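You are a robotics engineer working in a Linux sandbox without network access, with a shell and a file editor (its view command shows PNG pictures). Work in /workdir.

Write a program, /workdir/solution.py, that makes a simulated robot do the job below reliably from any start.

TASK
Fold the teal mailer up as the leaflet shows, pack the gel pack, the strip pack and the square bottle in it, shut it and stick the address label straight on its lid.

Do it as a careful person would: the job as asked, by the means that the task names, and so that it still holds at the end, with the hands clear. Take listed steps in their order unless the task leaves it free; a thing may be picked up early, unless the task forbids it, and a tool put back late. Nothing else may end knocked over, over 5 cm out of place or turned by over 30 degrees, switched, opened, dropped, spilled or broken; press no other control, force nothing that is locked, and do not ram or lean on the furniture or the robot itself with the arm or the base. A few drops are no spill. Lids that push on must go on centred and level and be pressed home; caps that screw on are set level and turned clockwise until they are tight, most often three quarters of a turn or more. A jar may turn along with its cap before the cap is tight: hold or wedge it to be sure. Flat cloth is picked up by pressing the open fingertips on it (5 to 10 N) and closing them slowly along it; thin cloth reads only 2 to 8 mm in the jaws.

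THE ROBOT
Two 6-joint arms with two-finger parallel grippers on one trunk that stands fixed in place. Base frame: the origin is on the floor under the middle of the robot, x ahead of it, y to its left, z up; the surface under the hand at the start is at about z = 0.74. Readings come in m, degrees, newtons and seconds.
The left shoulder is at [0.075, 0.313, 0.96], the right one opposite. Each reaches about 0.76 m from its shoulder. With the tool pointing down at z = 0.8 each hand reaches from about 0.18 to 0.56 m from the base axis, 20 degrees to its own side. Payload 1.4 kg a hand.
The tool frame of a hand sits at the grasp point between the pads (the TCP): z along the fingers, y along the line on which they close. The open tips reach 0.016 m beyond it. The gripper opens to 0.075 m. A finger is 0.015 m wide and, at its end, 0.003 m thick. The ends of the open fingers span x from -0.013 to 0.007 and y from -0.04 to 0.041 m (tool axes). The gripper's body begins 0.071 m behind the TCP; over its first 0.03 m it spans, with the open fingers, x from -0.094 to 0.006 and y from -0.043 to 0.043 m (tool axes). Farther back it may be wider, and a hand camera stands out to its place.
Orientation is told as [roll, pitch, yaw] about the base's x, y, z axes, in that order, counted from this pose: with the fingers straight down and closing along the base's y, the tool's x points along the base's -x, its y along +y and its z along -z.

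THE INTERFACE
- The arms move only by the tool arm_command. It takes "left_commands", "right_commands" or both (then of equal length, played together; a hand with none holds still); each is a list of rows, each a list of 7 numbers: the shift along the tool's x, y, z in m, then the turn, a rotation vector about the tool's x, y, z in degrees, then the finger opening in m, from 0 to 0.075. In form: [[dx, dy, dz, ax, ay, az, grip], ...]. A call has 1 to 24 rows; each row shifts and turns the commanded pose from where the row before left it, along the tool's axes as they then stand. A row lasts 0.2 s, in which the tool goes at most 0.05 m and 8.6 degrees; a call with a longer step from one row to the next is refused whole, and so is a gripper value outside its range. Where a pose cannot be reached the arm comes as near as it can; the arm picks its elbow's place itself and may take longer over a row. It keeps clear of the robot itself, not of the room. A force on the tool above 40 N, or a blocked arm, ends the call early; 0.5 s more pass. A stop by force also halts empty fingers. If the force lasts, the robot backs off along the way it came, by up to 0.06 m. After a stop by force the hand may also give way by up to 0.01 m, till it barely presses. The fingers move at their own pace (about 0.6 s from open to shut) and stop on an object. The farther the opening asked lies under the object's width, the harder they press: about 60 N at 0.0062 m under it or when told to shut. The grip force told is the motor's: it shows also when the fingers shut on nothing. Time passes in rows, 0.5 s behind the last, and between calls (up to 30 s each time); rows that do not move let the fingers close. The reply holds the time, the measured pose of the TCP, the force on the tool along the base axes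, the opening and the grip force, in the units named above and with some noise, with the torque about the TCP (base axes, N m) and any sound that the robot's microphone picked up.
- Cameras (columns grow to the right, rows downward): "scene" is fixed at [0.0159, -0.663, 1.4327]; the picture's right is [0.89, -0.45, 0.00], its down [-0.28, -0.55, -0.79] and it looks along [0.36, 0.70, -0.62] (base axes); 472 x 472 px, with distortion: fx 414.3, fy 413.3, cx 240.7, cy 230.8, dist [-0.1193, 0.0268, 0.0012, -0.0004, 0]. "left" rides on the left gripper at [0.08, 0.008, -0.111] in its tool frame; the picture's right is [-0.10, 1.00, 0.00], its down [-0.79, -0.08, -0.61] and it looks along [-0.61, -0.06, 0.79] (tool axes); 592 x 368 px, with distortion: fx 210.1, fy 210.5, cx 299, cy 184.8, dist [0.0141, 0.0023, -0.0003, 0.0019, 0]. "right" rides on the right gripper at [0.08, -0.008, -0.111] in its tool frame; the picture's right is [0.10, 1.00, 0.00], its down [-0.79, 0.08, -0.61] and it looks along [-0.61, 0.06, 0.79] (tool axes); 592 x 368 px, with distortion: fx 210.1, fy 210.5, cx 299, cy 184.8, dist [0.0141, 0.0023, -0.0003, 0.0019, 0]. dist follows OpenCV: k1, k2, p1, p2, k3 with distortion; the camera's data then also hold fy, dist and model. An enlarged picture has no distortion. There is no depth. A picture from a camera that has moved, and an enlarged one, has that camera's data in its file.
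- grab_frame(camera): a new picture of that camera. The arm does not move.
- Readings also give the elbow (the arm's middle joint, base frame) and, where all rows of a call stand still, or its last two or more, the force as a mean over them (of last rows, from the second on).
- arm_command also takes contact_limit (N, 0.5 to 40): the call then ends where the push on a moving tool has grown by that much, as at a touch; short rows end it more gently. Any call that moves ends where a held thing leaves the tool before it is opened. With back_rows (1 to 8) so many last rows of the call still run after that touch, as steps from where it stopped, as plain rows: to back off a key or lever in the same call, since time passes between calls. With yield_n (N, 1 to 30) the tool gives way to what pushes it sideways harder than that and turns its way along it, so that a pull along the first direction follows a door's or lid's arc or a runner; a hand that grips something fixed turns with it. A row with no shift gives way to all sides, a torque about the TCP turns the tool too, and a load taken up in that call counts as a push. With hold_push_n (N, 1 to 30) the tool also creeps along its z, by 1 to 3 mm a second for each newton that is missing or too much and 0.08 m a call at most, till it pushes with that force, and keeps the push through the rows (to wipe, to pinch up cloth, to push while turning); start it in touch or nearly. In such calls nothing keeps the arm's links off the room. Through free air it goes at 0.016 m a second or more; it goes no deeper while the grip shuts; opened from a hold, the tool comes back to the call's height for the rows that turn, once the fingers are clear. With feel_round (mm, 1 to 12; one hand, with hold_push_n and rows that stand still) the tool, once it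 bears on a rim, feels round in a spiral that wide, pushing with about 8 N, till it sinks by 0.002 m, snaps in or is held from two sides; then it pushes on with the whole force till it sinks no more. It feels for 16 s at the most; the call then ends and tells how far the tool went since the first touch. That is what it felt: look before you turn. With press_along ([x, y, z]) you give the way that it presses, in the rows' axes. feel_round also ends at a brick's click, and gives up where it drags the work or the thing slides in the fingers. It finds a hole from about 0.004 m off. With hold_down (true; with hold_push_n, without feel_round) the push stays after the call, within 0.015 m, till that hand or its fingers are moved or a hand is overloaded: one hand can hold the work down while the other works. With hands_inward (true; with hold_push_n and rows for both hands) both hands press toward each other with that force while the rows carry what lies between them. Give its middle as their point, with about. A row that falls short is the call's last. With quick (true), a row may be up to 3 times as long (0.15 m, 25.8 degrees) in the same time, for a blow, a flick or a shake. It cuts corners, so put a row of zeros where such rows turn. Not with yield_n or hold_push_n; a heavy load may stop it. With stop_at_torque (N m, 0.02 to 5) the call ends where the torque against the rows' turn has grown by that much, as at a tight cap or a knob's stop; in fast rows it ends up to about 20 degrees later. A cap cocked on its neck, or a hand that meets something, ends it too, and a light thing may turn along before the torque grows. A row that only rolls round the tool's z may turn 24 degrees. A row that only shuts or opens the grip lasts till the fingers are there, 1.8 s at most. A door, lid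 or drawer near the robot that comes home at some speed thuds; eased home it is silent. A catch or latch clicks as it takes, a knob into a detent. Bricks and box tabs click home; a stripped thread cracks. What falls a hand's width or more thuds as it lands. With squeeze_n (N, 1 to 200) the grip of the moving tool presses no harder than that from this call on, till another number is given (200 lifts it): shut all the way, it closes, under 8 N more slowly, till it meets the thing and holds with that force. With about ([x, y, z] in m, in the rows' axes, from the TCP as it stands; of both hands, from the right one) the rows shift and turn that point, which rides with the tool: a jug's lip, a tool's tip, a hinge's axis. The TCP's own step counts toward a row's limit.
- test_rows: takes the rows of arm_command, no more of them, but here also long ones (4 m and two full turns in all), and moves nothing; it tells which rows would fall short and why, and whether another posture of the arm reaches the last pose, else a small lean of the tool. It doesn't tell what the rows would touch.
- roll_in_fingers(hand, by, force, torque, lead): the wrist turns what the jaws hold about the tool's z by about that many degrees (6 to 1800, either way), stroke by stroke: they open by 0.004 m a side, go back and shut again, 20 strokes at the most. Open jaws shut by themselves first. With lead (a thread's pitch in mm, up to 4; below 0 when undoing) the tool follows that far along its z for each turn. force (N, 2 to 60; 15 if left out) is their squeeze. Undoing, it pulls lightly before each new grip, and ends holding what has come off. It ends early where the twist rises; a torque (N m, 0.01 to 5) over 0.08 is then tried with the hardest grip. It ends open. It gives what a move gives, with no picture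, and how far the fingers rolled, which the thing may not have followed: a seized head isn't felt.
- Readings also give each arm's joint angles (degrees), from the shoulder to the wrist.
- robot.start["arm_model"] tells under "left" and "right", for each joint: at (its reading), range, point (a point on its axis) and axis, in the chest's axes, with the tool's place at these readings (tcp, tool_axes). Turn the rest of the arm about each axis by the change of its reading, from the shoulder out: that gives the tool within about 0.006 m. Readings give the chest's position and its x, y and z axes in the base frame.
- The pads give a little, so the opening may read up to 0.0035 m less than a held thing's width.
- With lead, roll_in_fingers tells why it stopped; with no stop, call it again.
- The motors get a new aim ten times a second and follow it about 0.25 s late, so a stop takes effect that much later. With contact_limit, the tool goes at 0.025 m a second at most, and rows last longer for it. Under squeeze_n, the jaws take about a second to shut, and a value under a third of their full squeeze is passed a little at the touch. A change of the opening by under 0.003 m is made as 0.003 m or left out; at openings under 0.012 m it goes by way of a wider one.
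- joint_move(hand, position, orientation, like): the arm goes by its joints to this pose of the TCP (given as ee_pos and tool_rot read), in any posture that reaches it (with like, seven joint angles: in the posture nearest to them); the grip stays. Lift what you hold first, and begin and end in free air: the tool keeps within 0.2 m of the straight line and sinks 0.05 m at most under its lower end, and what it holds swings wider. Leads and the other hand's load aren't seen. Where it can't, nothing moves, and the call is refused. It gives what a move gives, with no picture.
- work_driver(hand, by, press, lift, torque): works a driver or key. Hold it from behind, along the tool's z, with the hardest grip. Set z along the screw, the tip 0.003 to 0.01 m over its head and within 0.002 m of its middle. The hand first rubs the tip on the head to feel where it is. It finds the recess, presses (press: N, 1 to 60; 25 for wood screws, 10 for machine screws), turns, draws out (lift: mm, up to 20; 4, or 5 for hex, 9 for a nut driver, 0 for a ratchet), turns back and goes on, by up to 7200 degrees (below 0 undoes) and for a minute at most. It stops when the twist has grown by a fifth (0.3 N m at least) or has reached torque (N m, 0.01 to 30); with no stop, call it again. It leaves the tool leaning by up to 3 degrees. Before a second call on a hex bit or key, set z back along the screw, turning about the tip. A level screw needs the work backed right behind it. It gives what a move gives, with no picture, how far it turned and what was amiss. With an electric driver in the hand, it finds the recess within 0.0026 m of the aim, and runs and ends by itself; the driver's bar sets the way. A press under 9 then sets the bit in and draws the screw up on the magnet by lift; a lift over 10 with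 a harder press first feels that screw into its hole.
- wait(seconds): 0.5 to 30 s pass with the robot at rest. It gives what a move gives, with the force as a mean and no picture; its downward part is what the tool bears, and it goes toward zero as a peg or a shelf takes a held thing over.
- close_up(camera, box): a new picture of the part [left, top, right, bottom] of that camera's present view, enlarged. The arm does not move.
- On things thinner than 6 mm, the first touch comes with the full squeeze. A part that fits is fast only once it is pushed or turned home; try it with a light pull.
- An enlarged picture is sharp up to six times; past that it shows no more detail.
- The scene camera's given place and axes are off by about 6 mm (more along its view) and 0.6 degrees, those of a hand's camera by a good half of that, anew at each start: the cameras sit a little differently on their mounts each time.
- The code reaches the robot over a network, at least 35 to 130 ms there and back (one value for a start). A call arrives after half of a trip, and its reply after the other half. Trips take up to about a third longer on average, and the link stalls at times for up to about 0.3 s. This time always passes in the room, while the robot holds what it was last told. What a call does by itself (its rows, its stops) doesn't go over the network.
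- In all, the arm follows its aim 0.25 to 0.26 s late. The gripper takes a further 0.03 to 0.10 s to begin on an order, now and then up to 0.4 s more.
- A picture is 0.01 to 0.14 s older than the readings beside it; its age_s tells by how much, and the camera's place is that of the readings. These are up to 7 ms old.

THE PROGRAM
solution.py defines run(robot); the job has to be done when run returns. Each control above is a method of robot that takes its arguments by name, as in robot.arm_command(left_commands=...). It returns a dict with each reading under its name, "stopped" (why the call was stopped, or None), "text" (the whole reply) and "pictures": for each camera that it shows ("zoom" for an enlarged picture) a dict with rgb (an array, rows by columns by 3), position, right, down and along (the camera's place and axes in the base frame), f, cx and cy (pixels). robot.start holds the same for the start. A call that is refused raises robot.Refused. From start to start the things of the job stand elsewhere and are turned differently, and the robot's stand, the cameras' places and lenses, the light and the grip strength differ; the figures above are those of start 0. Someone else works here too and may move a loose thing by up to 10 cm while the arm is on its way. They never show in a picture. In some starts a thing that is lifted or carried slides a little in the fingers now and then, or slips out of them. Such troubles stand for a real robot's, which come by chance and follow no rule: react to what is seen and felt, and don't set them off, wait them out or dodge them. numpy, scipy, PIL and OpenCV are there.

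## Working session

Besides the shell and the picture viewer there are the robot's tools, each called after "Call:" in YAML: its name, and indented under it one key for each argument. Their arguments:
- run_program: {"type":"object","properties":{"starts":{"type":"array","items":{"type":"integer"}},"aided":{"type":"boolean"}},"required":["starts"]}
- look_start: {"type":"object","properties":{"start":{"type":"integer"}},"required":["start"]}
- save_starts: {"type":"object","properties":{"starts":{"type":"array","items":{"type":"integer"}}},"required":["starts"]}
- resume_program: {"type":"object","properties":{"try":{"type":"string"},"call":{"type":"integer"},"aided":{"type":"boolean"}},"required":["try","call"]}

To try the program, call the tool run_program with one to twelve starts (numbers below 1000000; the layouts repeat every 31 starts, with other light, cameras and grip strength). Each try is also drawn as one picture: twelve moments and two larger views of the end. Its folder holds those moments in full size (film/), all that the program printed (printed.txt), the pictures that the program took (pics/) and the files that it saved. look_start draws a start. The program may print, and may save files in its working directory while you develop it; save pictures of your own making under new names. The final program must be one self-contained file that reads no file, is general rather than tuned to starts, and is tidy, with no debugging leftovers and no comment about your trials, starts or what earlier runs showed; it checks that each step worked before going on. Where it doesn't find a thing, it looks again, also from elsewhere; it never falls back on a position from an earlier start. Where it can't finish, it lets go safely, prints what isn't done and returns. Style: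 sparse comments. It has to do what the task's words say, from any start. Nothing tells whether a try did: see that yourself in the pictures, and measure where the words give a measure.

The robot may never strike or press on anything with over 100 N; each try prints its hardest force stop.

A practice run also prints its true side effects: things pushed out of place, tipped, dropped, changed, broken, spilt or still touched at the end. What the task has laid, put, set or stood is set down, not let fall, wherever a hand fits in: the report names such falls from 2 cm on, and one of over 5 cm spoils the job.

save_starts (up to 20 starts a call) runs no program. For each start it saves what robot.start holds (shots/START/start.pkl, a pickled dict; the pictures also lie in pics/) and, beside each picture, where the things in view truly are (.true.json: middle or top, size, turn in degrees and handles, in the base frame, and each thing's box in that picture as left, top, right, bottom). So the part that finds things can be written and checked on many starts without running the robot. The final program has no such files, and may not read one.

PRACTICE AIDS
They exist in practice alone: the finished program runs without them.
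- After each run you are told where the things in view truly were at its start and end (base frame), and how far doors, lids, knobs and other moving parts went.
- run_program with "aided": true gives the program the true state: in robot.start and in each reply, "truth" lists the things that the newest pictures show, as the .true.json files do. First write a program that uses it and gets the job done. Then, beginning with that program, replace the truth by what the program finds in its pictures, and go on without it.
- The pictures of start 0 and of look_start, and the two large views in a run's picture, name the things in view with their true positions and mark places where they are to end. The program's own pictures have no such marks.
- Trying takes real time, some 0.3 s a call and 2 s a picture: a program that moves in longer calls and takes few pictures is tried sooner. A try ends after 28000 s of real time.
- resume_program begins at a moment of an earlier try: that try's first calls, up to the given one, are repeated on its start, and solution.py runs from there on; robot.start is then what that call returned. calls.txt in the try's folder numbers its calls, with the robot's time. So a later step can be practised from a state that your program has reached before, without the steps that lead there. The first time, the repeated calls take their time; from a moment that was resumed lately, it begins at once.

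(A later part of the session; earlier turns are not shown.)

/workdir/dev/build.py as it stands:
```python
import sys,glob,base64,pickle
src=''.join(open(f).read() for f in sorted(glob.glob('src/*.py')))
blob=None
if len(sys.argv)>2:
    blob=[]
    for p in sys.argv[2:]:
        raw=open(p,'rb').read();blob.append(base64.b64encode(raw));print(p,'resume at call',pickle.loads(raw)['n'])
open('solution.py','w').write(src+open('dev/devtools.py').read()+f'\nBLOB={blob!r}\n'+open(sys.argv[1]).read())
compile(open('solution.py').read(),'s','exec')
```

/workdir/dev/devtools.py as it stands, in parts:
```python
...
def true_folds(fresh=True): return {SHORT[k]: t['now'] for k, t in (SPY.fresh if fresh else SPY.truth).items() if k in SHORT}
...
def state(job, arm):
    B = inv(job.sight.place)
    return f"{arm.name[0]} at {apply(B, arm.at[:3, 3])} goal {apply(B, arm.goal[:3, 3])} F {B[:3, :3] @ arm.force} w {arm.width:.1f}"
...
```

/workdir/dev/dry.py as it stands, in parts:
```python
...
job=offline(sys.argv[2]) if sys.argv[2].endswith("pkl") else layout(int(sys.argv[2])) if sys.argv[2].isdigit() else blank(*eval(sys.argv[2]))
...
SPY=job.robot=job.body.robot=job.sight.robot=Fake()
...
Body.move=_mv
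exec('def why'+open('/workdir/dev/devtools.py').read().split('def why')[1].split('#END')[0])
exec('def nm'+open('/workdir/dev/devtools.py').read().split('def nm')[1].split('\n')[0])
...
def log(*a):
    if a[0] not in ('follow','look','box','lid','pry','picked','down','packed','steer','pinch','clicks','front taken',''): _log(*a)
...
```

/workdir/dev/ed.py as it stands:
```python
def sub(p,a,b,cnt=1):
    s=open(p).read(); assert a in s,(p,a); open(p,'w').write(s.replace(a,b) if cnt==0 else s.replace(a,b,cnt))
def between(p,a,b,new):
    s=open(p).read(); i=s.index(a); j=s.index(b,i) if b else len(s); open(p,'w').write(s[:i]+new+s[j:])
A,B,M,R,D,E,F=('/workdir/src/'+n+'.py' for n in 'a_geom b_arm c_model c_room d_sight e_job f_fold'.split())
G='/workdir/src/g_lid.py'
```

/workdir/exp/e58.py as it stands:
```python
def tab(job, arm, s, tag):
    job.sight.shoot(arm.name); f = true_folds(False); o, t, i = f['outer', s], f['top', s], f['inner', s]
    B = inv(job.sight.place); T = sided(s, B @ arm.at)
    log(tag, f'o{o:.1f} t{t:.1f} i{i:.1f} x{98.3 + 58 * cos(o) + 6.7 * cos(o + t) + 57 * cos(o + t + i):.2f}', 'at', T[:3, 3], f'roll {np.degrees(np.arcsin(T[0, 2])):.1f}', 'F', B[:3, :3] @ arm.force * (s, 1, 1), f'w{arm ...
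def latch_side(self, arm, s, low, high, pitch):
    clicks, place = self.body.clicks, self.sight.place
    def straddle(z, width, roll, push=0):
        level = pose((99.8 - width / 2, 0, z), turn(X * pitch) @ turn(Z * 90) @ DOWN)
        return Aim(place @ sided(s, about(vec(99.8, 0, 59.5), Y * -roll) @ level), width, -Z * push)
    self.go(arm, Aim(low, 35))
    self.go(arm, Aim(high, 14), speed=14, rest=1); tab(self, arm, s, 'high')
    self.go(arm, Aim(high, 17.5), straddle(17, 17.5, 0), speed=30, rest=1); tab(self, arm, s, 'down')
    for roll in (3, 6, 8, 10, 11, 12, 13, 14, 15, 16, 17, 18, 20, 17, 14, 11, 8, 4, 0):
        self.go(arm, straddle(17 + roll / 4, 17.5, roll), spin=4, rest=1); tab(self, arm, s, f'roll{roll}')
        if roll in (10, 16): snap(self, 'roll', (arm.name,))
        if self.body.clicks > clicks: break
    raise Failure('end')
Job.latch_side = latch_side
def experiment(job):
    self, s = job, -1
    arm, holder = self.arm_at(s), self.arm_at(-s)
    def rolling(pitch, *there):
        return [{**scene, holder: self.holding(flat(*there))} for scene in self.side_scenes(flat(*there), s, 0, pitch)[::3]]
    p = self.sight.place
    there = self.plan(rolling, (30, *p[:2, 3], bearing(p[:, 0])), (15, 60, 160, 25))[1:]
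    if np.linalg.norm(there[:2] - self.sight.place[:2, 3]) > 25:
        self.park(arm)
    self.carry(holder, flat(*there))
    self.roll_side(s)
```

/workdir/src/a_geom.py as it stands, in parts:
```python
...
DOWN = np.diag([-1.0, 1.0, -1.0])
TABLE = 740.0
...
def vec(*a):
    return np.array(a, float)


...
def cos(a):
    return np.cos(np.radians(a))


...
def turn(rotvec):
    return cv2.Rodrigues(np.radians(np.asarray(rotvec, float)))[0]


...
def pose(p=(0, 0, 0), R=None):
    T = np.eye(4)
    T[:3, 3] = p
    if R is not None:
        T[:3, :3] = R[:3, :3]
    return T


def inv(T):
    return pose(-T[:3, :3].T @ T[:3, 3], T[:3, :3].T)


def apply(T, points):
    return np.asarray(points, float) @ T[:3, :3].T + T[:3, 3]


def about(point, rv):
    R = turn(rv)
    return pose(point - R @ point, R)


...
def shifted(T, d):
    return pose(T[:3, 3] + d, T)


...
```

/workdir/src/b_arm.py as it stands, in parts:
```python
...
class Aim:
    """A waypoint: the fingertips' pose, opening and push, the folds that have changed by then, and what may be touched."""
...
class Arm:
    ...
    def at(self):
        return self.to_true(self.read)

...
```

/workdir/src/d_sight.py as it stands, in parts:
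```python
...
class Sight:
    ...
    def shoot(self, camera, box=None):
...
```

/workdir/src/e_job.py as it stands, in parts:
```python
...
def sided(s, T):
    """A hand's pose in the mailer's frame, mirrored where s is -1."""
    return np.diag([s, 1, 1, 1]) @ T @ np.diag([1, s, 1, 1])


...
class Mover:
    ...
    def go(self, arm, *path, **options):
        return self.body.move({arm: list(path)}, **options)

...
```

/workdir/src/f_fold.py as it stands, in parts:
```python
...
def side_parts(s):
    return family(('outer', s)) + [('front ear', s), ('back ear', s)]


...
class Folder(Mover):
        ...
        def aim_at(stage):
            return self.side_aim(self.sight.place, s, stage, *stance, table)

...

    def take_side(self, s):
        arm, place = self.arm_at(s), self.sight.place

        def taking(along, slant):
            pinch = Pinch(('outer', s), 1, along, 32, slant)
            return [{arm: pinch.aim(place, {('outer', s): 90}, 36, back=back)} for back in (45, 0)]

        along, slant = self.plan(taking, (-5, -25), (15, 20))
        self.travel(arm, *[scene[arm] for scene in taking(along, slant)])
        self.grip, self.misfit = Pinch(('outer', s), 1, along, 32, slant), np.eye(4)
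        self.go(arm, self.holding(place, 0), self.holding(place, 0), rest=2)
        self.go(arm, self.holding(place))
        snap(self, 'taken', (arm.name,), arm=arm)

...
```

Call:
resume_program:
  try: "091_start18"
  call: 290
  aided: true

```text
start 18: the program ran to its end; ended at 582 s after 76 calls; force stops 0; side effects: wj mailer right side is still touched; wj mailer right inner is still touched; wj mailer left side is still touched; picture: runs/092_start18/film.png
truly, at the start (base frame, m): teal mailer middle [0.349, -0.051, 0.741], turned -115.0 degrees; gel pack middle [0.444, 0.295, 0.748], turned 134.0 degrees; teal mailer inside top [0.353, -0.052, 0.743], turned -115.0 degrees; strip pack middle [0.594, 0.229, 0.748], turned -99.0 degrees; square bottle middle [0.316, 0.258, 0.755], turned 109.0 degrees; address label middle [0.461, -0.397, 0.815], turned -115.0 degrees; teal mailer right outer wall middle [0.296, -0.167, 0.741], turned to -0.0 degrees (shut 90.0, open 0.0); teal mailer right wall top middle [0.283, -0.196, 0.741], turned to 0.0 degrees (shut 90.0, open 0.0); teal mailer right front ear middle [0.226, -0.125, 0.741], turned to -0.0 degrees (shut 90.0, open 0.0); teal mailer right back ear middle [0.374, -0.192, 0.741], turned to 0.0 degrees (shut 90.0, open 0.0); teal mailer right inner wall middle [0.27, -0.225, 0.741], turned to 0.0 degrees (shut 90.0, open 0.0); teal mailer left front ear middle [0.324, 0.091, 0.741], turned to -0.0 degrees (shut 90.0, open 0.0); teal mailer left inner wall middle [0.429, 0.124, 0.741], turned to 0.0 degrees (shut 90.0, open 0.0); teal mailer front wall middle [0.274, -0.016, 0.741], turned to 0.0 degrees (shut 90.0, open 0.0); teal mailer back wall middle [0.425,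 -0.085, 0.741], turned to -0.0 degrees (shut 90.0, open 0.0); teal mailer left wall top middle [0.416, 0.095, 0.741], turned to 0.0 degrees (shut 90.0, open 0.0)
truly, at the end (base frame, m): teal mailer middle [0.394, 0.045, 0.742], turned -96.0 degrees; gel pack middle [0.452, 0.509, 0.748], turned 151.0 degrees; strip pack middle [0.535, 0.404, 0.748], turned -89.0 degrees; address label middle [0.461, -0.397, 0.815], turned -115.0 degrees; teal mailer left inner wall middle [0.403, 0.136, 0.772], turned to 100.3 degrees (shut 90.0, open 0.0); teal mailer left outer wall middle [0.404, 0.143, 0.771], turned to 89.6 degrees (shut 90.0, open 0.0); teal mailer right wall top middle [0.384, -0.05, 0.8], turned to 79.8 degrees (shut 90.0, open 0.0); teal mailer left front ear middle [0.374, 0.143, 0.769], turned to 89.5 degrees (shut 90.0, open 0.0); teal mailer right inner wall middle [0.385, -0.046, 0.772], turned to 100.6 degrees (shut 90.0, open 0.0); teal mailer right outer wall middle [0.384, -0.053, 0.771], turned to 89.8 degrees (shut 90.0, open 0.0); teal mailer right front ear middle [0.354, -0.047, 0.769], turned to 89.5 degrees (shut 90.0, open 0.0); teal mailer left wall top middle [0.404, 0.14, 0.8], turned to 78.8 degrees (shut 90.0, open 0.0); teal mailer left back ear middle [0.434, 0.137, 0.769], turned to 89.5 degrees (shut 90.0, open 0.0); teal mailer right lid wing middle [0.436, -0.068, 0.853], turned to 0.0 degrees (shut 90.0, open 0.0); teal mailer front wall middle [0.34, 0.051, 0.77], turned to 90.0 degrees (shut 90.0, open 0.0); teal mailer left lid wing middle [0.458, 0.147, 0.853], turned to 0.4 degrees (shut 90.0, open 0.0)
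truly, parts that move: teal mailer right outer wall turns from 90 (shut) to 0 (open) degrees: -0 at the start, -0 to 90.5 on the way, 89.8 at the end; teal mailer right wall top turns from 90 (shut) to 0 (open) degrees: 0 at the start, 0 to 99.2 on the way, 79.8 at the end; teal mailer right front ear turns from 90 (shut) to 0 (open) degrees: -0 at the start, -54 to 137.7 on the way, 89.5 at the end; teal mailer right back ear turns from 90 (shut) to 0 (open) degrees: 0 at the start, -0.8 to 152.7 on the way, 89.5 at the end; teal mailer right inner wall turns from 90 (shut) to 0 (open) degrees: 0 at the start, 0 to 108.1 on the way, 100.6 at the end; teal mailer left front ear turns from 90 (shut) to 0 (open) degrees: -0 at the start, -54 to 151.7 on the way, 89.5 at the end; teal mailer left inner wall turns from 90 (shut) to 0 (open) degrees: 0 at the start, 0 to 110 on the way, 100.3 at the end; teal mailer front wall turns from 90 (shut) to 0 (open) degrees: 0 at the start, 0 to 155 on the way, 90 at the end
EXC
```

```bash
cd /workdir; d=$(ls -d runs/* | tail -1); echo $d; sed -n '/rolled/,$p' $d/log.txt | cut -c1-170 | head -40
```

```text
runs/092_start18
[27] rolled [0.393, 0.042, 0.741] -96.0 t0 iL=50 tR=80 oL=89 iR=100 oR=90 feL=89 feR=90 tL=98 beL=89 beR=90 | l at [-83.9  -0.9  20.5] goal [-87.5  -1.4  19. ] F [-1.   0
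[29]    ! arm_command stopped in row 9 (left hand): the held thing left the tool; the comman []
[32] high o89.2 t73.6 i97.3 x82.91 at [94.8 -2.7 35.3] roll -0.3 F [ 1.2 -2.5  6. ] w14.2 tilt 1 0
[34] down o89.4 t78.0 i90.5 x80.42 at [92.5  2.4 23. ] roll 0.1 F [-0.8  3.4 -6.5] w17.7 tilt 0 0
[36] roll3 o90.3 t75.7 i92.8 x80.42 at [92.5  2.7 22.6] roll 2.1 F [ 0.3  1.  -2.4] w18.0 tilt 0 0
[38] roll6 o90.4 t75.0 i93.9 x80.83 at [93.3  3.4 22.4] roll 4.4 F [ 0.7  0.6 -0.6] w18.8 tilt 0 0
[40] roll8 o90.4 t73.5 i96.5 x81.95 at [93.8  3.6 22.7] roll 5.9 F [ 1.  -0.1  0.6] w19.1 tilt 0 0
[42] roll10 o90.4 t71.7 i99.8 x83.49 at [94.6  3.9 22.6] roll 7.2 F [ 1.2 -0.7  2.3] w19.1 tilt 0 0
[43] roll [0.393, 0.044, 0.742] -96.0 t0 iL=100 oL=90 tR=80 iR=101 tL=71 oR=90 feR=90 feL=90 beL=90 beR=90 | 
[45] roll11 o90.4 t70.1 i103.0 x85.13 at [95.3  3.9 22.6] roll 8.2 F [ 1.  -0.8  2.2] w18.6 tilt 0 0
[47] roll12 o90.4 t69.0 i105.9 x86.95 at [96.6  4.1 22.4] roll 9.4 F [ 0.7 -0.7  1.9] w18.6 tilt 0 0
[49] roll13 o90.4 t68.8 i106.5 x87.36 at [97.   4.2 22.5] roll 10.2 F [ 0.7 -0.9  2.2] w18.6 tilt 0 0
[51] roll14 o90.4 t68.6 i108.2 x88.86 at [97.6  4.3 22.6] roll 10.9 F [ 0.7 -1.3  3. ] w18.3 tilt 0 0
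[53] roll15 o90.4 t68.7 i108.5 x89.25 at [98.   4.4 22.9] roll 11.7 F [ 0.7 -1.4  2.8] w18.3 tilt 0 0
[54]    ! arm_command  ['the left forearm leant on something, up to 4 N']
[55] roll16 o90.4 t68.6 i109.9 x90.55 at [98.5  4.4 23. ] roll 12.4 F [ 0.7 -1.7  3.6] w18.3 tilt 0 0
[56] roll [0.393, 0.044, 0.742] -96.0 t0 iL=110 oL=90 tR=80 iR=101 tL=69 oR=90 feR=90 feL=90 beL=90 beR=90 | 
[57]    ! arm_command  ['the left forearm leant on something, up to 5 N']
[58] roll17 o90.4 t68.6 i110.0 x90.65 at [98.4  4.6 23. ] roll 12.5 F [ 0.9 -2.6  5.7] w18.0 tilt 0 0
[59]    ! arm_command  ['the left forearm leant on something, up to 7 N']
[60] roll18 o90.0 t70.8 i109.3 x92.07 at [99.1  4.9 23.2] roll 13.0 F [ 0.9 -2.9  7.2] w18.0 tilt 0 0
[61]    ! arm_command  ['the left forearm leant on something, up to 10 N']
[62] roll20 o90.0 t71.5 i108.6 x92.05 at [99.1  6.4 23.5] roll 13.6 F [ 1.  -4.2 10.8] w18.0 tilt 0 0
[63]    ! arm_command  ['the left forearm leant on something, up to 8 N']
[64] roll17 o90.3 t73.2 i107.0 x92.07 at [99.6  7.1 23.4] roll 12.9 F [ 0.3 -2.1  3.7] w18.0 tilt 0 0
[65]    ! arm_command stopped in row 5 (left hand): the held thing left the tool; the comman []
[68] roll14 o90.4 t77.3 i103.0 x92.05 at [100.6   5.1  22.6] roll 11.6 F [-0.3 -1.9  1.1] w17.7 tilt 0 0
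[70] roll11 o90.0 t78.4 i100.8 x90.94 at [100.3   4.5  21.5] roll 9.6 F [-0.6 -0.6 -0.2] w17.4 tilt 0 0
[72] roll8 o89.6 t78.8 i100.3 x90.85 at [99.6 -0.3 18.2] roll 7.5 F [-0.7  0.3 -0.6] w17.4 tilt 0 0
[74] roll4 o89.6 t78.8 i100.3 x90.85 at [97.4 -1.7 16.7] roll 4.1 F [-0.8  0.5 -0.4] w17.4 tilt 0 0
[76] roll0 o89.6 t78.8 i100.3 x90.85 at [94.6 -2.  15.4] roll 0.5 F [-0.6  0.   1.1] w17.4 tilt 0 0
[76] Traceback (most recent call last):
  File "solution.py", line 2547, in run
    experiment(restore(BLOB) if BLOB else Job(SPY))
    ~~~~~~~~~~^^^^^^^^^^^^^^^^^^^^^^^^^^^^^^^^^^^^^
  File "solution.py", line 2642, in experiment
    self.roll_side(s)
    ~~~~~~~~~~~~~~^^^
  File "solution.py", line 1641, in roll_side
    if arm.lag < 12 and self.latch_side(arm, s, aim_at(100).T, aim_at(110).T, stance[1]):
```

```bash
cd /workdir; cat >> dev/devtools.py.tmp <<'E'
E
rm dev/devtools.py.tmp; python3 - <<'E'
exec(open('/workdir/dev/ed.py').read())
sub('/workdir/dev/devtools.py','#END','''def tab(job, arm, s, tag):
    job.sight.shoot(arm.name); f = true_folds(False); o, t, i = (f.get((n, s), 0) for n in ('outer', 'top', 'inner'))
    B = inv(job.sight.place); T = sided(s, B @ arm.at)
    log('tab', tag, f'o{o:.1f} t{t:.1f} i{i:.1f} x{98.3 + 58 * cos(o) + 6.7 * cos(o + t) + 57 * cos(o + t + i):.2f}', 'at', T[:3, 3], f'roll {np.degrees(np.arcsin(T[0, 2])):.1f}', 'F', B[:3, :3] @ arm.force * (s, 1, 1), f'w{arm.width:.1f}', 'tilt', SPY.truth['teal mailer']['tilt'], job.body.clicks)
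#END''')
between(F,'    def latch_side(self','    def take_side','''    def straddling(self, s, pitch, grip, roll=0, press=0, z=15):
        """The fingers astride a side wall; rolled about its top, the inner tip pushes the inner wall outward."""
        upright = pose((99.8 - min(grip, 24) / 2, 0, z), turn(X * pitch) @ turn(Z * 90) @ DOWN)
        T = self.sight.place @ sided(s, about(vec(99.8, 0, 59.5), Y * -roll) @ upright)
        return Aim(T, grip, -Z * press, {('outer', s): 90, ('top', s): 82, ('inner', s): 98}, side_parts(s))

    def latch_side(self, arm, s, pitch):
        """Eases the inner wall's tabs over the floor, so slowly that they drop into their slots, and presses them home."""
        clicks = self.body.clicks
        self.go(arm, self.straddling(s, pitch, 35, z=17))
        self.go(arm, *[self.straddling(s, pitch, grip, press=-3) for grip in (31, 27, 23, 19, 14)], rest=2)
        tab(self, arm, s, 'narrow')
        for roll, press in ((11, 2), (13, 5), (15, 2), (13, 8)):
            self.go(arm, self.straddling(s, pitch, 14, roll, press), spin=3, rest=2)
            tab(self, arm, s, f'roll{roll}')
            self.go(arm, self.straddling(s, pitch, 14, roll / 2, 7), self.straddling(s, pitch, 14), spin=4)
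            tab(self, arm, s, 'back')
            if self.body.clicks > clicks:
                break
        self.go(arm, Aim(arm.at, 36), rest=1)
        x = abs(apply(inv(self.sight.place), arm.at[:3, 3])[0]) - 2
        top = self.sight.place @ sided(s, pose((x, 0, 62), turn(X * pitch) @ turn(Z * 90) @ DOWN))
        self.go(arm, Aim(shifted(top, Z * 20), 36))
        if self.body.clicks < clicks + 2:
            self.go(arm, Aim(shifted(top, Z * 20), 0), rest=2)
            self.go(arm, shifted(top, Z * 5), top, speed=25)
            for push in (3, 7, 11, 15):
                if self.body.clicks < clicks + 2 and arm.at[2, 3] > TABLE + 50:
                    self.go(arm, Aim(top, 0, -Z * push), rest=2)
                    log('press', push, self.body.clicks - clicks, state(self, arm))
            self.go(arm, top, shifted(top, Z * 20))
        tab(self, arm, s, 'pressed')
        return self.body.clicks > clicks

''')
sub(F,'self.latch_side(arm, s, aim_at(100).T, aim_at(110).T, stance[1])','self.latch_side(arm, s, stance[1])')
s=open('/workdir/exp/e58.py').read(); open('/workdir/exp/e58.py','w').write(s[s.index('def experiment'):])
E
cat dev/dry.py
```

```text
"""dry.py exp/eN.py state.pkl : runs an experiment with a perfect fake robot"""
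import sys,time
exec(open('/workdir/dev/lib.py').read())
job=offline(sys.argv[2]) if sys.argv[2].endswith("pkl") else layout(int(sys.argv[2])) if sys.argv[2].isdigit() else blank(*eval(sys.argv[2]))
class Fake:
    start=job.robot.start; Refused=RuntimeError; t=0; truth={}; n=0; last=start
    def arm_command(self,**k): Fake.t+=.6+.2*len(k.get('left_commands') or k.get('right_commands')); return dict(stopped=None,text='')
    def wait(self,seconds): Fake.t+=seconds
    def joint_move(self,**k): return dict(stopped=None,text='')
    def grab_frame(self,camera): return self.start
    def close_up(self,camera,box): return dict(pictures=dict(zoom=self.start['pictures'][camera]))
SPY=job.robot=job.body.robot=job.sight.robot=Fake()
WIDTH=[4]
Packer.spot=lambda s,n:True
Packer.holds=lambda s,n:True
Packer.slid_in_hand=lambda s,n,f:0
Labeller.box_in=lambda s,shot:(s.sight.place,1)
_la=[85,95]
Labeller.lid_angle=lambda s,shots:_la.pop(0)
Labeller.label_in=lambda s,shots,T,spread:apply(T,drooping(LABEL_CORNERS,12*(spread[6]>2),0))
_find=Mover.find
Mover.find=lambda s,n,shots,near=None:True
def _sort(s,shot): shot.kinds={'white':shot.card>2}; shot.masked=shot.card*0
Finder.sort_pixels=_sort
_pry=Folder.pry_front
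def _p(s,*a):
    WIDTH[0]=70; _pry(s,*a); WIDTH[0]=4
Folder.pry_front=_p
def _note(self,r):
    self.clicks+=1
    for a in (self.left,self.right): a.read=a.wanted; a.width=a.grip if a.grip>8 else WIDTH[0]
    return r
Body.note=_note
Sight.fit=lambda self,*a,**k:1
Shot.overlap=lambda self,place,folds:-abs(folds["front"]-52)
_move=Body.move
def _mv(self,paths,*aa,**k):
    if '-v' in sys.argv:
        n=max(map(len,paths.values()))
        sc=[{a:(lambda m:m if isinstance(m,Aim) else Aim(m))(p[min(i,len(p)-1)]) for a,p in paths.items()} for i in range(n)]
        for s in sc:
            for a,m in s.items():
                if m.grip is None: s[a]=Aim(m.T,a.grip,m.push,m.folds)
        print('   move',sys._getframe(1).f_back.f_lineno,[a.name for a in paths],job.room(sc).min(0).round())
    return _move(self,paths,*aa,**k)
Body.move=_mv
exec('def why'+open('/workdir/dev/devtools.py').read().split('def why')[1].split('#END')[0])
exec('def nm'+open('/workdir/dev/devtools.py').read().split('def nm')[1].split('\n')[0])
START=0;tf=lambda n:0;Mover.survey=lambda s:None
snap=lambda *a,**k:None
label_truth=keep_shots=off=err=truth_line=state=wrench=ang=lambda *a,**k:''
def true_things(job,edge): job.edge=edge
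def save(job,tag):
    d={k:('Pinch',v.name,v.flip,v.along,v.radius,v.slant) if isinstance(v,Pinch) else v for k,v in vars(job).items() if k not in ('robot','body','left','right','sight','cards','finder')}
    pickle.dump(dict(n=0,job=d,left=vars(job.left),right=vars(job.right),x=job.sight.x,P=job.sight.P,mount=job.sight.mount),open(f'/tmp/dry_{tag}.pkl','wb'))
_log=log
def log(*a):
    if a[0] not in ('follow','look','box','lid','pry','picked','down','packed','steer','pinch','clicks','front taken',''): _log(*a)
exec(open(sys.argv[1]).read())
t0=time.time()
try: experiment(job)
finally: print('robot time',round(Fake.t),'cpu',round(time.time()-t0,1))
```

```bash
cd /workdir; sed -i 's/^label_truth=keep_shots=/label_truth=keep_shots=/; s/^def true_things(job,edge): job.edge=edge/def true_things(job,edge): job.edge=edge\ntab=lambda *a:None/' dev/dry.py; python3 dev/dry.py exp/e58.py runs/091_start18/state_ears-1.pkl -v | tail -14 | cut -c1-200; python3 dev/build.py exp/e58.py runs/091_start18/state_ears-1.pkl
```

```text
   move 1270 ['left'] [31. 67. 65. 24. 36. 50.]
   move 1287 ['left'] [31. 69. 63. 50. 31. 50.]
   move 1287 ['left'] [31. 71. 60. 25. 12. 50.]
   move 1287 ['left'] [34. 72. 56. 14.  4. 50.]
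   move 1270 ['left'] [36. 66. 54. 15.  3. 48.]
   move 1270 ['left'] [38. 59. 53. 16.  4. 22.]
   move 1270 ['left'] [39. 53. 53. 17.  4. 12.]
   move 1657 ['left'] [40. 51. 60. 12.  2. 12.]
   move 1658 ['left'] [40. 49. 60. 13.  3. 12.]
   move 1661 ['left'] [ 44.  43.  60.   8.   2. -10.]
   move 1663 ['left'] [40. 46. 39. 11.  2.  3.]
   move 1667 ['left'] [40. 49. 60. 13.  2. 18.]
   move 1670 ['left'] [ 44. 116.  68.  10.   4.  27.]
robot time 39 cpu 1.3
runs/091_start18/state_ears-1.pkl resume at call 290
```

Call:
resume_program:
  try: "091_start18"
  call: 290
  aided: true

```text
start 18: the program ran to its end; ended at 572 s after 47 calls; force stops 0; side effects: wj mailer right side is still touched; wj mailer right inner is still touched; picture: runs/093_start18/film.png
truly, at the start (base frame, m): teal mailer middle [0.349, -0.051, 0.741], turned -115.0 degrees; gel pack middle [0.444, 0.295, 0.748], turned 134.0 degrees; teal mailer inside top [0.353, -0.052, 0.743], turned -115.0 degrees; strip pack middle [0.594, 0.229, 0.748], turned -99.0 degrees; square bottle middle [0.316, 0.258, 0.755], turned 109.0 degrees; address label middle [0.461, -0.397, 0.815], turned -115.0 degrees; teal mailer right outer wall middle [0.296, -0.167, 0.741], turned to -0.0 degrees (shut 90.0, open 0.0); teal mailer right wall top middle [0.283, -0.196, 0.741], turned to 0.0 degrees (shut 90.0, open 0.0); teal mailer right front ear middle [0.226, -0.125, 0.741], turned to -0.0 degrees (shut 90.0, open 0.0); teal mailer right back ear middle [0.374, -0.192, 0.741], turned to 0.0 degrees (shut 90.0, open 0.0); teal mailer right inner wall middle [0.27, -0.225, 0.741], turned to 0.0 degrees (shut 90.0, open 0.0); teal mailer left front ear middle [0.324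, 0.091, 0.741], turned to -0.0 degrees (shut 90.0, open 0.0); teal mailer left inner wall middle [0.429, 0.124, 0.741], turned to 0.0 degrees (shut 90.0, open 0.0); teal mailer front wall middle [0.274, -0.016, 0.741], turned to 0.0 degrees (shut 90.0, open 0.0); teal mailer back wall middle [0.425, -0.085, 0.741], turned to -0.0 degrees (shut 90.0, open 0.0); teal mailer left wall top middle [0.416, 0.095, 0.741], turned to 0.0 degrees (shut 90.0, open 0.0)
truly, at the end (base frame, m): teal mailer middle [0.397, 0.041, 0.742], turned -96.0 degrees; gel pack middle [0.452, 0.509, 0.748], turned 151.0 degrees; strip pack middle [0.535, 0.404, 0.748], turned -89.0 degrees; address label middle [0.461, -0.397, 0.815], turned -115.0 degrees; teal mailer right wall top middle [0.386, -0.053, 0.8], turned to 80.0 degrees (shut 90.0, open 0.0); teal mailer right inner wall middle [0.387, -0.05, 0.772], turned to 100.4 degrees (shut 90.0, open 0.0); teal mailer right outer wall middle [0.386, -0.056, 0.771], turned to 90.3 degrees (shut 90.0, open 0.0); teal mailer right front ear middle [0.356, -0.05, 0.769], turned to 89.7 degrees (shut 90.0, open 0.0); teal mailer left wall top middle [0.407, 0.136, 0.8], turned to 79.6 degrees (shut 90.0, open 0.0); teal mailer left inner wall middle [0.407, 0.132, 0.773], turned to 99.6 degrees (shut 90.0, open 0.0); teal mailer left outer wall middle [0.408, 0.139, 0.771], turned to 89.6 degrees (shut 90.0, open 0.0); teal mailer left front ear middle [0.377, 0.139, 0.769], turned to 89.5 degrees (shut 90.0, open 0.0); teal mailer left lid wing middle [0.461, 0.143, 0.853], turned to 0.4 degrees (shut 90.0, open 0.0); teal mailer left back ear middle [0.437, 0.132, 0.77], turned to 89.5 degrees (shut 90.0, open 0.0); teal mailer right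 lid wing middle [0.437, -0.072, 0.853], turned to 0.0 degrees (shut 90.0, open 0.0); teal mailer front wall middle [0.343, 0.047, 0.77], turned to 89.5 degrees (shut 90.0, open 0.0)
truly, parts that move: teal mailer right outer wall turns from 90 (shut) to 0 (open) degrees: -0 at the start, -0 to 90.4 on the way, 90.3 at the end; teal mailer right wall top turns from 90 (shut) to 0 (open) degrees: 0 at the start, 0 to 80.1 on the way, 80 at the end; teal mailer right front ear turns from 90 (shut) to 0 (open) degrees: -0 at the start, -0 to 89.9 on the way, 89.7 at the end; teal mailer right back ear turns from 90 (shut) to 0 (open) degrees: 0 at the start, 0 to 89.9 on the way, 89.9 at the end; teal mailer right inner wall turns from 90 (shut) to 0 (open) degrees: 0 at the start, 0 to 100.9 on the way, 100.4 at the end; teal mailer left front ear turns from 90 (shut) to 0 (open) degrees: -0 at the start, -0 to 90.1 on the way, 89.5 at the end; teal mailer left inner wall turns from 90 (shut) to 0 (open) degrees: 0 at the start, 0 to 109.9 on the way, 99.6 at the end; teal mailer front wall turns from 90 (shut) to 0 (open) degrees: 0 at the start, 0 to 90 on the way, 89.5 at the end
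```

```bash
cd /workdir; d=$(ls -d runs/* | tail -1); echo $d; sed -n '/rolled/,$p' $d/log.txt | cut -c1-170 | head -40
```

```text
runs/093_start18
[27] rolled [0.392, 0.042, 0.741] -96.0 t0 iL=50 tR=80 oL=89 feL=89 iR=100 oR=90 feR=90 tL=98 beL=89 front=90 | l at [-83.2  -4.7  20.1] goal [-87.5  -5.   19. ] F [-1.1 
[29]    ! arm_command stopped in row 7 (left hand): the held thing left the tool; the comman []
[32] tab narrow o89.6 t69.8 i106.0 x87.86 at [91.3  6.1 20.6] roll -0.4 F [-0.5  1.9 -2.5] w13.9 tilt 0 0
[34] tab roll11 o90.4 t68.6 i109.9 x90.55 at [94.6  7.7 20. ] roll 7.3 F [ 1.3 -1.6  0.3] w14.8 tilt 0 0
[35]    ! arm_command stopped in row 9 (left hand): the held thing left the tool; the comman []
[38] tab back o89.9 t69.4 i109.2 x90.64 at [94.2 -3.9 12. ] roll 0.0 F [-0.  -0.4  2. ] w13.9 tilt 0 0
[40] tab roll13 o90.4 t77.2 i103.0 x91.95 at [97.2 -7.2  9.1] roll 8.8 F [ 1.9 -1.   1. ] w15.7 tilt 0 0
[41]    ! arm_command stopped in row 10 (left hand): the held thing left the tool; the comma ['heard: click, click']
[44] tab back o89.6 t79.6 i99.6 x90.93 at [94.4 -4.5 11.5] roll 0.3 F [-0.2  0.3  1.5] w13.9 tilt 0 2
[47] tab pressed o89.6 t79.6 i99.6 x90.93 at [95.9 -2.2 78.9] roll 0.1 F [ 0.7 -1.9  4.7] w36.0 tilt 0 2
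[47] real 155.76 cpu 2.37
```

```bash
cd /workdir; python3 - <<'E'
exec(open('/workdir/dev/ed.py').read())
sub(F,'press=0, z=15):','press=0, z=13):')
sub(F,'self.straddling(s, pitch, 35, z=17))','self.straddling(s, pitch, 35, z=15))')
sub(F,'''((11, 2), (13, 5), (15, 2), (13, 8)):
            self.go(arm, self.straddling(s, pitch, 14, roll, press), spin=3, rest=2)''','''((13, 3), (15, 5), (17, 3), (15, 8)):
            self.go(arm, self.straddling(s, pitch, 14, 7), spin=8)
            self.go(arm, self.straddling(s, pitch, 14, roll, press), spin=2.2, rest=2)''')
E
cat src/g_lid.py; sed -n 1,231p src/h_pack.py
```

```text
# ---------------------------------------------------------------- the lid

class Comb:
    """A hand that comes over a crease: one fingertip folds the panel toward the other, which stays behind the lid."""

    def __init__(self, name, flip, along, slant):
        self.name, self.flip, self.along, self.slant = name, flip, along, slant

    def aim(self, frame, angle, radius, tilt, width, back=0, **folds):
        _, at, out, _ = PANELS[self.name]
        side = abs(np.cross(out, Z))
        inward, closing = Z * cos(angle) - out * sin(angle), Z * cos(tilt) + out * sin(tilt)
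        z = (Z * sin(tilt) - out * cos(tilt)) * cos(self.slant) - side * sin(self.slant)
        tip = at + side * self.along + radius * (out * cos(angle) + Z * sin(angle)) - HALF * inward
        tip = tip - closing * (width / 2 + 3 * (inward @ closing > 0))
        T = frame @ pose(tip, np.c_[np.cross(self.flip * closing, z), self.flip * closing, z])
        return Aim(backed(T, back), width, frame[:3, :3] @ inward, {**folds, self.name: max(0, angle)},
                   family('lid') if angle > -10 else ())


class Closer(Folder):
    # The fold, the fingertip's distance from the crease, the hand's tilt and its opening.
    WING = np.array([(-25, 35, 15, 14), (5, 33, 15, 14), (45, 31, 12, 30), (90, 30, 5, 50), (125, 30, 0, 44),
                     (155, 31, 0, 27), (176, 31, 0, 7)], float)
    FLAP = np.array([(-22, 45, 15, 24), (5, 44, 15, 24), (45, 42, 15, 44), (85, 38, 25, 58), (113, 35, 35, 50)], float)
    AJAR, CORNER = 18, 38

    def lid_frame(self, angle):
        return self.sight.place @ frames({'back': self.sight.folds['back'], 'lid': angle})['lid']

    def hold_lid(self, arm, frame, inset, widths):
        """Checks the pinch on the lid and presses the mailer down with it; from now on the hand tells where the lid is."""
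        if not widths[0] < arm.width < widths[1]:
            raise Failure('the fingers have missed the lid')
        frame = frame @ pose(Z * (apply(inv(frame), arm.at[:3, 3])[2] - HALF - inset))
        self.anchor = arm.name, inv(arm.at) @ frame
        self.go(arm, Aim(arm.at, 0, -Z * 12), rest=1)

    def held_lid(self):
        """Renews the mailer's place and the lid's fold from the hand that holds the lid."""
        name, offset = self.anchor
        T = getattr(self, name).at
        normal, (x, _, z) = (T @ offset)[:3, 2], inv(offset)[:3, 3]
        angle, yaw = np.degrees(np.arcsin(-normal[2])), bearing(normal) + 90
        on_lid = T[:3, 3] - normal * (z - HALF)
        across = 54 - (on_lid[2] - TABLE - 58 - HALF) * np.tan(np.radians(angle))
        self.sight.expect_place(flat(*(on_lid - turn(Z * yaw) @ (x, across, 0))[:2], yaw), 4)
        self.sight.expect('back', 90, 1)
        self.sight.expect('lid', angle, 3)
        return self.lid_frame(angle)

    def comb_aim(self, comb, table, stage, frame, **more):
        return comb.aim(frame, *(np.interp(stage, 10 * np.arange(len(table)), column) for column in table.T), **more)

    def take_lid(self, arm):
        s, place = arm.side, self.sight.place

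        def taking(flip, along, slant):
            pinch = Pinch('lid', flip, -s * along, 86, -s * slant)
            return [{arm: pinch.aim(place, {'back': self.sight.folds['back'], 'lid': 0}, 40, back=back)} for back in (75, 0)]

        before, there = (scene[arm] for scene in self.plan_scenes(taking, (55, 35), (20, 25), SIGNS[1]))
        self.travel(arm, before, there)
        self.go(arm, Aim(there.T, 0), rest=3)
        self.hold_lid(arm, self.lid_frame(0), 0, (1, 4.5))

    def fold_wing(self, s):
        """Folds a wing flat on the lid and keeps both pinched."""
        arm, upright = self.arm_at(s), self.held_lid()

        def combing(*stance):
            comb = Comb(('wing', s), *stance)
            aims = [self.comb_aim(comb, self.WING, stage, upright, back=back) for stage, back in ((0, 40), (0, 0), (30, 0), (60, 0))]
            if s < 0:
                aims.append(self.comb_aim(comb, self.WING, 60, self.lid_frame(self.AJAR), lid=self.AJAR, flap=116))
                aims[-1].touch = ['lid', comb.name]
            return [{arm: aim} for aim in aims]

        def aim_at(stage):
            return self.comb_aim(comb, self.WING, stage, self.held_lid())

        stance = self.plan(combing, (162, 35), (12, 20), SIGNS[1])
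        comb = Comb(('wing', s), *stance)
        self.travel(arm, combing(*stance)[0][arm], aim_at(0).T)
        effort = 3
        for stages in ((12, 16), (20, 25, 30), (40, 50)):
            effort = self.steer(arm, aim_at, stages, effort, 7)
            snap(self, f'wing{stages[-1]}', (arm.name,), arm=arm)
        self.go(arm, Aim(arm.goal, 0), Aim(aim_at(60).T, 0), rest=3)
        snap(self, 'squeezed', (arm.name,), arm=arm)
        self.sight.expect(('wing', s), 172, 3)
        self.hold_lid(arm, self.held_lid(), 2, (3.5, 11))
        self.held_lid()
        log(err(self))

    def leave_wing(self, s):
        arm = self.arm_at(s)
        self.go(arm, Aim(arm.at, 0), Aim(arm.at, 24), rest=2)
        ahead = self.way((0, -1, 0))
        self.go(arm, Aim(shifted(backed(arm.goal, 15), ahead * 12), 50), Aim(shifted(backed(arm.goal, 50), ahead * 20), 70),
                Aim(shifted(backed(arm.goal, 95), ahead * 20), 70), speed=80)
        self.sight.expect(('wing', s), 101, 5)
        snap(self, 'wing', (arm.name,), arm=arm)

    def corner_aim(self, comb, lid):
        """The corner of lid and flap, held between the fingertips and pushed toward the table."""
        aim = comb.aim(self.lid_frame(lid), *self.FLAP[-1, :3], self.CORNER, lid=lid)
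        slope = np.clip(lid - 30, 0, 20)
        aim.push = self.way((0, sin(slope), -cos(slope)))
        return aim

    def fold_flap(self):
        arm, holder = self.right, self.left
        grasp = inv(self.held_lid()) @ holder.at
        self.go(holder, *[Aim(self.lid_frame(a) @ grasp, 0, -Z * 12) for a in (self.AJAR / 2, self.AJAR)], speed=60, rest=1)
        ajar = self.held_lid()
        snap(self, 'ajar', ('right',), arm=self.left)

        def aim_at(stage):
            return self.comb_aim(comb, self.FLAP, stage, self.held_lid())

        def combing(*stance):
            comb = Comb('flap', *stance)
            aims = [self.comb_aim(comb, self.FLAP, k, ajar, back=back) for k, back in ((0, 20), (0, 0), (40, 0))]
            return [{arm: aim} for aim in aims] + [{arm: self.corner_aim(comb, 68), holder: Aim(self.rest_pose(holder), 0)}]

        stance = self.plan(combing, (20, 15), (25, 25), SIGNS[1])
        comb = Comb('flap', *stance)
        self.travel(arm, combing(*stance)[0][arm], aim_at(0).T)
        effort = 6
        for stages in ((12, 16), (20, 25), (30, 35), (40,)):
            effort = self.steer(arm, aim_at, stages, effort, 11)
            snap(self, f'flap{stages[-1]}', (arm.name,), arm=arm)
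            log(err(self))
        self.sight.expect('flap', 112, 4)
        corner = self.corner_aim(comb, self.sight.folds['lid'])
        self.go(arm, Aim(corner.T, corner.grip, arm.push), speed=20, rest=2)
        self.go(arm, Aim(corner.T, corner.grip, corner.push * 6))
        snap(self, 'corner', (arm.name,), arm=arm)
        return comb

    def shut(self, comb):
        arm = self.right
        for lid, effort in zip((28, 36, 44, 52, 58, 64, 69), (6.5, 6.5, 6, 5, 4.5, 4, 3.5)):
            aim = self.corner_aim(comb, lid)
            self.go(arm, Aim(aim.T, aim.grip, aim.push * effort), speed=90)
            snap(self, f'lid{lid}', ('left',), arm=arm)
        save(self, 'tucked')
        start = self.corner_aim(comb, 69)
        for lid, lean, width, push in ((69, 17, 58, 4), (72, 34, 75, 4), (81, 34, 75, 5), (90, 34, 75, 6), (90, 34, 75, 10)):
            R = turn(self.way(-X) * lean) @ start.T[:3, :3]
            tip = apply(self.lid_frame(lid), (comb.along, 183, -1))
            self.go(arm, Aim(pose(tip + R[:, 1] * comb.flip * width / 2, R), width, -Z * push), speed=50, rest=1)
            snap(self, f'down{lid}', ('left',), arm=arm)
        self.robot.wait(seconds=10)
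        self.go(arm, shifted(arm.goal, Z * 60), rest=3)
        for name in family('lid'):
            self.sight.expect(name, 90, 1)
        snap(self, 'free', ('scene', 'left'), arm=arm)

    def close(self):
        self.look(self.left, self.right, moved=6)
        self.take_side(1)
        self.set_tray(flat(max(self.edge + 50, 390), 0, -90))
        save(self, 'square')
        self.take_lid(self.left)
        self.fold_wing(1)
        self.let_go(self.left, 40, 75)
        self.fold_wing(-1)
        self.leave_wing(1)
        save(self, 'wings')
        comb = self.fold_flap()
        self.leave_wing(-1)
        self.shut(comb)


# ---------------------------------------------------------------- the things to pack

# Where each lies in the mailer, how the hand leans as it sets it down, and how far before that place it comes down.
SLOTS = {GEL: (flat(-24, -5, 0, 3), -4, 0), STRIPS: (flat(-26, -5, 0, 20), -4, 0), BOTTLE: (flat(46, 12, 90, 3), 43, 10)}
CLEAR_FROM = 335


def grasp(name, place, flip, lean):
    """The fingertips across a thing that lies at this place."""
    height = SIZES[name][2]
    tip = max(6, height / 2 - 4)
    return place @ hand((cos(flip) * (0.65 * height - tip) * np.tan(np.radians(lean)), 0, tip), flip, lean)


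class Packer(Closer):
    def pick_aims(self, name, place, *stance):
        T, wide = grasp(name, place, *stance), min(75, SIZES[name][1] + 30)
        return [Aim(in_reach(self.left, backed(T, 75)), wide), Aim(T, wide, touch=(name,)),
                Aim(shifted(T, Z * 38), SIZES[name][1], touch=(name,))]

    def holds(self, name):
        return -3.5 < self.left.width - SIZES[name][1] < 3

    def glance(self, arm):
        shot = self.sight.shoot(arm.name)
        self.finder.sort_pixels(shot)
        return shot

    def seek(self, arm, name):
        self.park(arm)
        shots = self.overview([arm])
        for shot in shots:
            self.finder.sort_pixels(shot)
        keep_shots(self, 'lost', shots)
        if not self.find(name, shots):
            raise Failure(f'the {name} is not to be seen')

    def spot(self, name):
        """Looks again from where the left hand is; tells whether the thing still lies where it was."""
        arm, old = self.left, self.places[name]
        if not self.find(name, [self.glance(arm)], old):
            self.seek(arm, name)
            return False
        change = inv(old) @ self.places[name]
        if abs(bearing(change[:, 0])) > 90:
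            self.note_thing(name, self.places[name] @ flat(0, 0, 180, 0))
        return np.linalg.norm(change[:2, 3]) < 20 and abs(wrap(bearing(change[:, 0]), 180)) < 15

    def pick(self, name, flip, lean):
        arm = self.left
        views = [backed(grasp(name, self.places[name], flip, less), 75) for less in np.linspace(min(lean, 5), lean, 8)]
        view = next((T for T in views if arm.room(T) > 6), in_reach(arm, views[-1]))
        self.travel(arm, Aim(view, min(75, SIZES[name][1] + 30)), rest=1)
        if not self.spot(name):
            return False
        above, there, lifted = self.pick_aims(name, self.places[name], flip, lean)
        if min(arm.room(there.T), arm.room(lifted.T)) < 3:
            return False
        self.go(arm, above, Aim(backed(there.T, 35), there.grip))
        self.go(arm, there, speed=90, rest=1)
        self.go(arm, Aim(there.T, 0), rest=8, squeeze_n=10)
        if arm.width > SIZES[name][1] + 1:
            self.go(arm, Aim(there.T, 0), rest=5)
        log('picked', name, arm.width, state(self, arm))
        self.in_hand = inv(arm.at) @ self.places[name]
        if self.holds(name):
            self.go(arm, Aim(lifted.T, 0), speed=80)
        if not self.holds(name):
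            self.go(arm, Aim(arm.goal, there.grip), above, squeeze_n=200)
            return False
        del self.things[name]
        return True

    def put_down(self, name, place, T, play, *way):
        """Lowers the held thing till it rests, lets go and draws back; tells whether all of that went as it should."""
        arm = self.left
        self.go(arm, *(way or [shifted(T, Z * 10)]), speed=70, rest=1)
        kept = self.holds(name)
        self.go(arm, Aim(T, 0, -Z * 1.5), speed=25, rest=1)
        log('down', name, state(self, arm))
        self.go(arm, Aim(T, SIZES[name][1] + play), rest=3, squeeze_n=200)
        self.go(arm, backed(T, 30), in_reach(arm, backed(T, 85)), speed=90)
        self.note_thing(name, place)
        return kept

    def handy(self, name, place):
        """Whether a thing that lies here can be taken as it must be held for packing."""
        def free(aim):
            return self.left.room(aim.T) > 5 and Posture(1, aim.T, aim.grip).trunk_gap() > 12

        return (np.hypot(*place[:2, 3] - (60, 300)) < 510
                and any(all(map(free, self.pick_aims(name, place, flip, SLOTS[name][1]))) for flip in (0, 180)))

    def free_spots(self, name):
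        """Places beside the work, the nearest first."""
        others = cKDTree(np.vstack([points for other, points in self.things.items() if other != name])[:, :2])
        spots, start = [], self.places[name]
        for x, y, yaw in block(np.arange(max(self.edge + 45, 290), 540, 15), np.arange(380, 520, 15), range(0, 360, 30)):
            spot = flat(x, y, yaw)
            corners = apply(spot, corners_of(name))
            if corners[:, 1].min() > CLEAR_FROM + 15 and corners[:, 0].min() > self.edge + 15 and np.hypot(x - 60, y - 300) < 490:
                gap = others.query(solid(spot, SIZES[name], 25)[:, :2])[0].min()
                spots.append((np.linalg.norm((spot - start)[:2, 3]) / 5 + abs(wrap(yaw - bearing(start[:, 0]))) / 4
                              + 10 * max(0, 45 - gap) - y / 4, x, y, yaw))
        spots = (flat(*spot[1:]) for spot in sorted(spots))
        return list(itertools.islice((spot for spot in spots if self.handy(name, spot)), 31))

    def pull_near(self, name):
        """Hooks the shut fingertips behind a thing that lies too far out to be grasped, and draws it nearer."""
        arm = self.left

        def pulling(side, yaw, lean, beyond):
            place = self.places[name]
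            out = unit((place[:3, 3] - (60, 300, 0)) * (1, 1, 0))
            across = place[:3, 1] * np.sign(place[:3, 1] @ out)
            T = hand(place[:3, 3] + across * (SIZES[name][1] / 2 + beyond) + Z * 7, bearing(out) + side * yaw, lean, bearing(out))
            drawn = shifted(T, -unit(across + out) * (beyond + 60))
            over = shifted(T, Z * (SIZES[name][2] + 8) - out * 10)
            return [{arm: aim} for aim in (Aim(in_reach(arm, backed(over, 50)), 0), Aim(over, 0), Aim(T, 0),
                                           Aim(drawn, 0, touch=(name,)), Aim(shifted(drawn, Z * 55 + out * 5), 0, touch=(name,)))]

        stance = self.plan(pulling, (40, 42, 32), (50, 20, 22), SIGNS[1])
        self.travel(arm, pulling(*stance)[0][arm], rest=1)
        if self.spot(name):
            self.go(arm, *[scene[arm] for scene in pulling(*stance)[1:]], speed=70, rest=1)
            self.go(arm, in_reach(arm, backed(arm.goal, 50)), rest=1)
            self.note_thing(name, shifted(self.places[name], unit((vec(60, 300, TABLE) - self.places[name][:3, 3])) * 55))
            self.spot(name)

    def set_aside(self, name, clear_from=CLEAR_FROM):
        """Moves a thing that lies in the way of the folding, or too far out for packing, to a place beside the work."""
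        arm = self.left
        for _ in range(9):
            if self.things[name][:, 1].min() > clear_from and self.handy(name, self.places[name]):
                return
            spots, start = self.free_spots(name), self.places[name]
            farther = shifted(start, 15 * unit(start[:3, 3] - (60, 300, TABLE)))

            def moving(k, flip, lean):
                return [{arm: aim} for place in (farther, start, spots[k]) for aim in self.pick_aims(name, place, flip, lean)]

            try:
                k, *stance = self.plan(moving, (10,), (32,), [(k, flip) for k in (0, 3, 10, 30) for flip in (0, 180)], 4)
            except NoRoom:
                self.pull_near(name)
                continue
            if self.pick(name, *stance):
                _, there, lifted = self.pick_aims(name, spots[k], *stance)
                self.go(arm, *joint_line(arm, arm.goal, lifted.T), speed=120)
                if not self.put_down(name, spots[k], there.T, 25):
                    self.spot(name)
        raise Failure(f'the {name} cannot be moved aside')

    def slot_aims(self, name, lean, slid=0, **changes):
        place, (slot, _, ahead) = changes.get('place', self.sight.place), SLOTS[name]
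        T, width = grasp(name, place @ slot @ pose(-X * slid), 0, lean), SIZES[name][1]
        over, changes = shifted(T, Z * 70 - place[:3, 1] * ahead), {**changes, 'back': 89, 'lid': 0}
        return [Aim(over, width, folds=changes), Aim(T, width, folds=changes, touch=[*SLOTS, *NAMES])]

    def slid_in_hand(self, name, flip):
        """How far the held thing lies off its place between the fingers, along its length."""
        expected = self.left.at @ self.in_hand
        shot = self.glance(self.left)
        keep_shots(self, 'over', [shot])
        seen = self.finder.refine(name, [shot], expected, (0, 4), 'not card or blue' if name == STRIPS else 'not card')
        log('in hand', (inv(expected) @ seen)[:3, 3], rotvec(inv(expected) @ seen))
        return (inv(expected) @ seen)[0, 3] * cos(flip)

    def lies_inside(self, name):
        """Whether a thing that has left the fingers shows inside the mailer."""
        inside = (abs(apply(inv(self.sight.place), GRID)[..., :2]) < (70, 35)).all(2)
        score, place = self.finder.search(name, [self.glance(self.left)], inside, {})
        if score > 0.45:
            self.note_thing(name, place)
        return score > 0.45

    def pack(self, name):
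        arm, (slot, usual, _) = self.left, SLOTS[name]

        def packing(flip, lean):
            aims = self.pick_aims(name, self.places[name], flip, lean) + self.slot_aims(name, lean)
            return [{arm: aim} for aim in aims]

        for _ in range(5):
            self.set_aside(name, -np.inf)
            flip, lean = self.plan(packing, (usual,), (6,), ((0,), (180,)))
            if not self.pick(name, flip, lean):
                continue
            self.look(self.right, moved=6)
            over = self.slot_aims(name, lean)[0].T
            way = [pose(apply(self.sight.place, (x, y, over[2, 3] - TABLE)), over)
                   for x, y in ((-265, 50), (-190, -28), (slot[0, 3], -28))]
            self.go(arm, *joint_line(arm, arm.goal, in_reach(arm, shifted(arm.goal, Z * 35))), speed=120)
            self.travel(arm, Aim(way[0], 0), *way[1:], over, speed=120, rest=1)
            self.look(self.right, moved=8)
            slid = self.slid_in_hand(name, flip) if self.holds(name) else np.inf
            done = abs(slid) < 20
            if done:
                over, T = (aim.T for aim in self.slot_aims(name, lean, slid - np.clip(slid, -5, 5)))
                done = self.put_down(name, self.sight.place @ slot, T, 8, over, shifted(over, -Z * 62), shifted(T, Z * 4))
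                snap(self, 'packed', ('left',), arm=arm)
                log('packed', name, off(name, self.places[name]))
            done = done or not self.holds(name) and self.lies_inside(name)
            self.go(arm, *[shifted(T, Z * 15) for T in way[::-1]])
            if done:
                return
            above, there, lifted = self.pick_aims(name, self.places[name], flip, lean)
            if self.holds(name):
                self.travel(arm, Aim(lifted.T, 0))
                self.put_down(name, self.places[name], there.T, 25)
            else:
                self.go(arm, Aim(arm.goal, above.grip), squeeze_n=200)
                self.spot(name)
        raise Failure(f'the {name} cannot be packed')

    def fill(self):
        def filling(*there):
            away = Aim(self.rest_pose(self.right), 0)
            scenes = [{self.left: self.slot_aims(name, lean, place=flat(*there))[1], self.right: away}
                      for name, (_, lean, _) in SLOTS.items()]
            return scenes + [{self.right: self.holding(flat(*there))}]

        self.set_tray(flat(*self.plan(filling, (max(self.edge + 50, 385), 10, -50), (30, 60, 15))))
        save(self, 'tray')
        for name in SLOTS:
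            self.pack(name)
        self.park(self.left)
        for name in SLOTS:
            del self.things[name]
```

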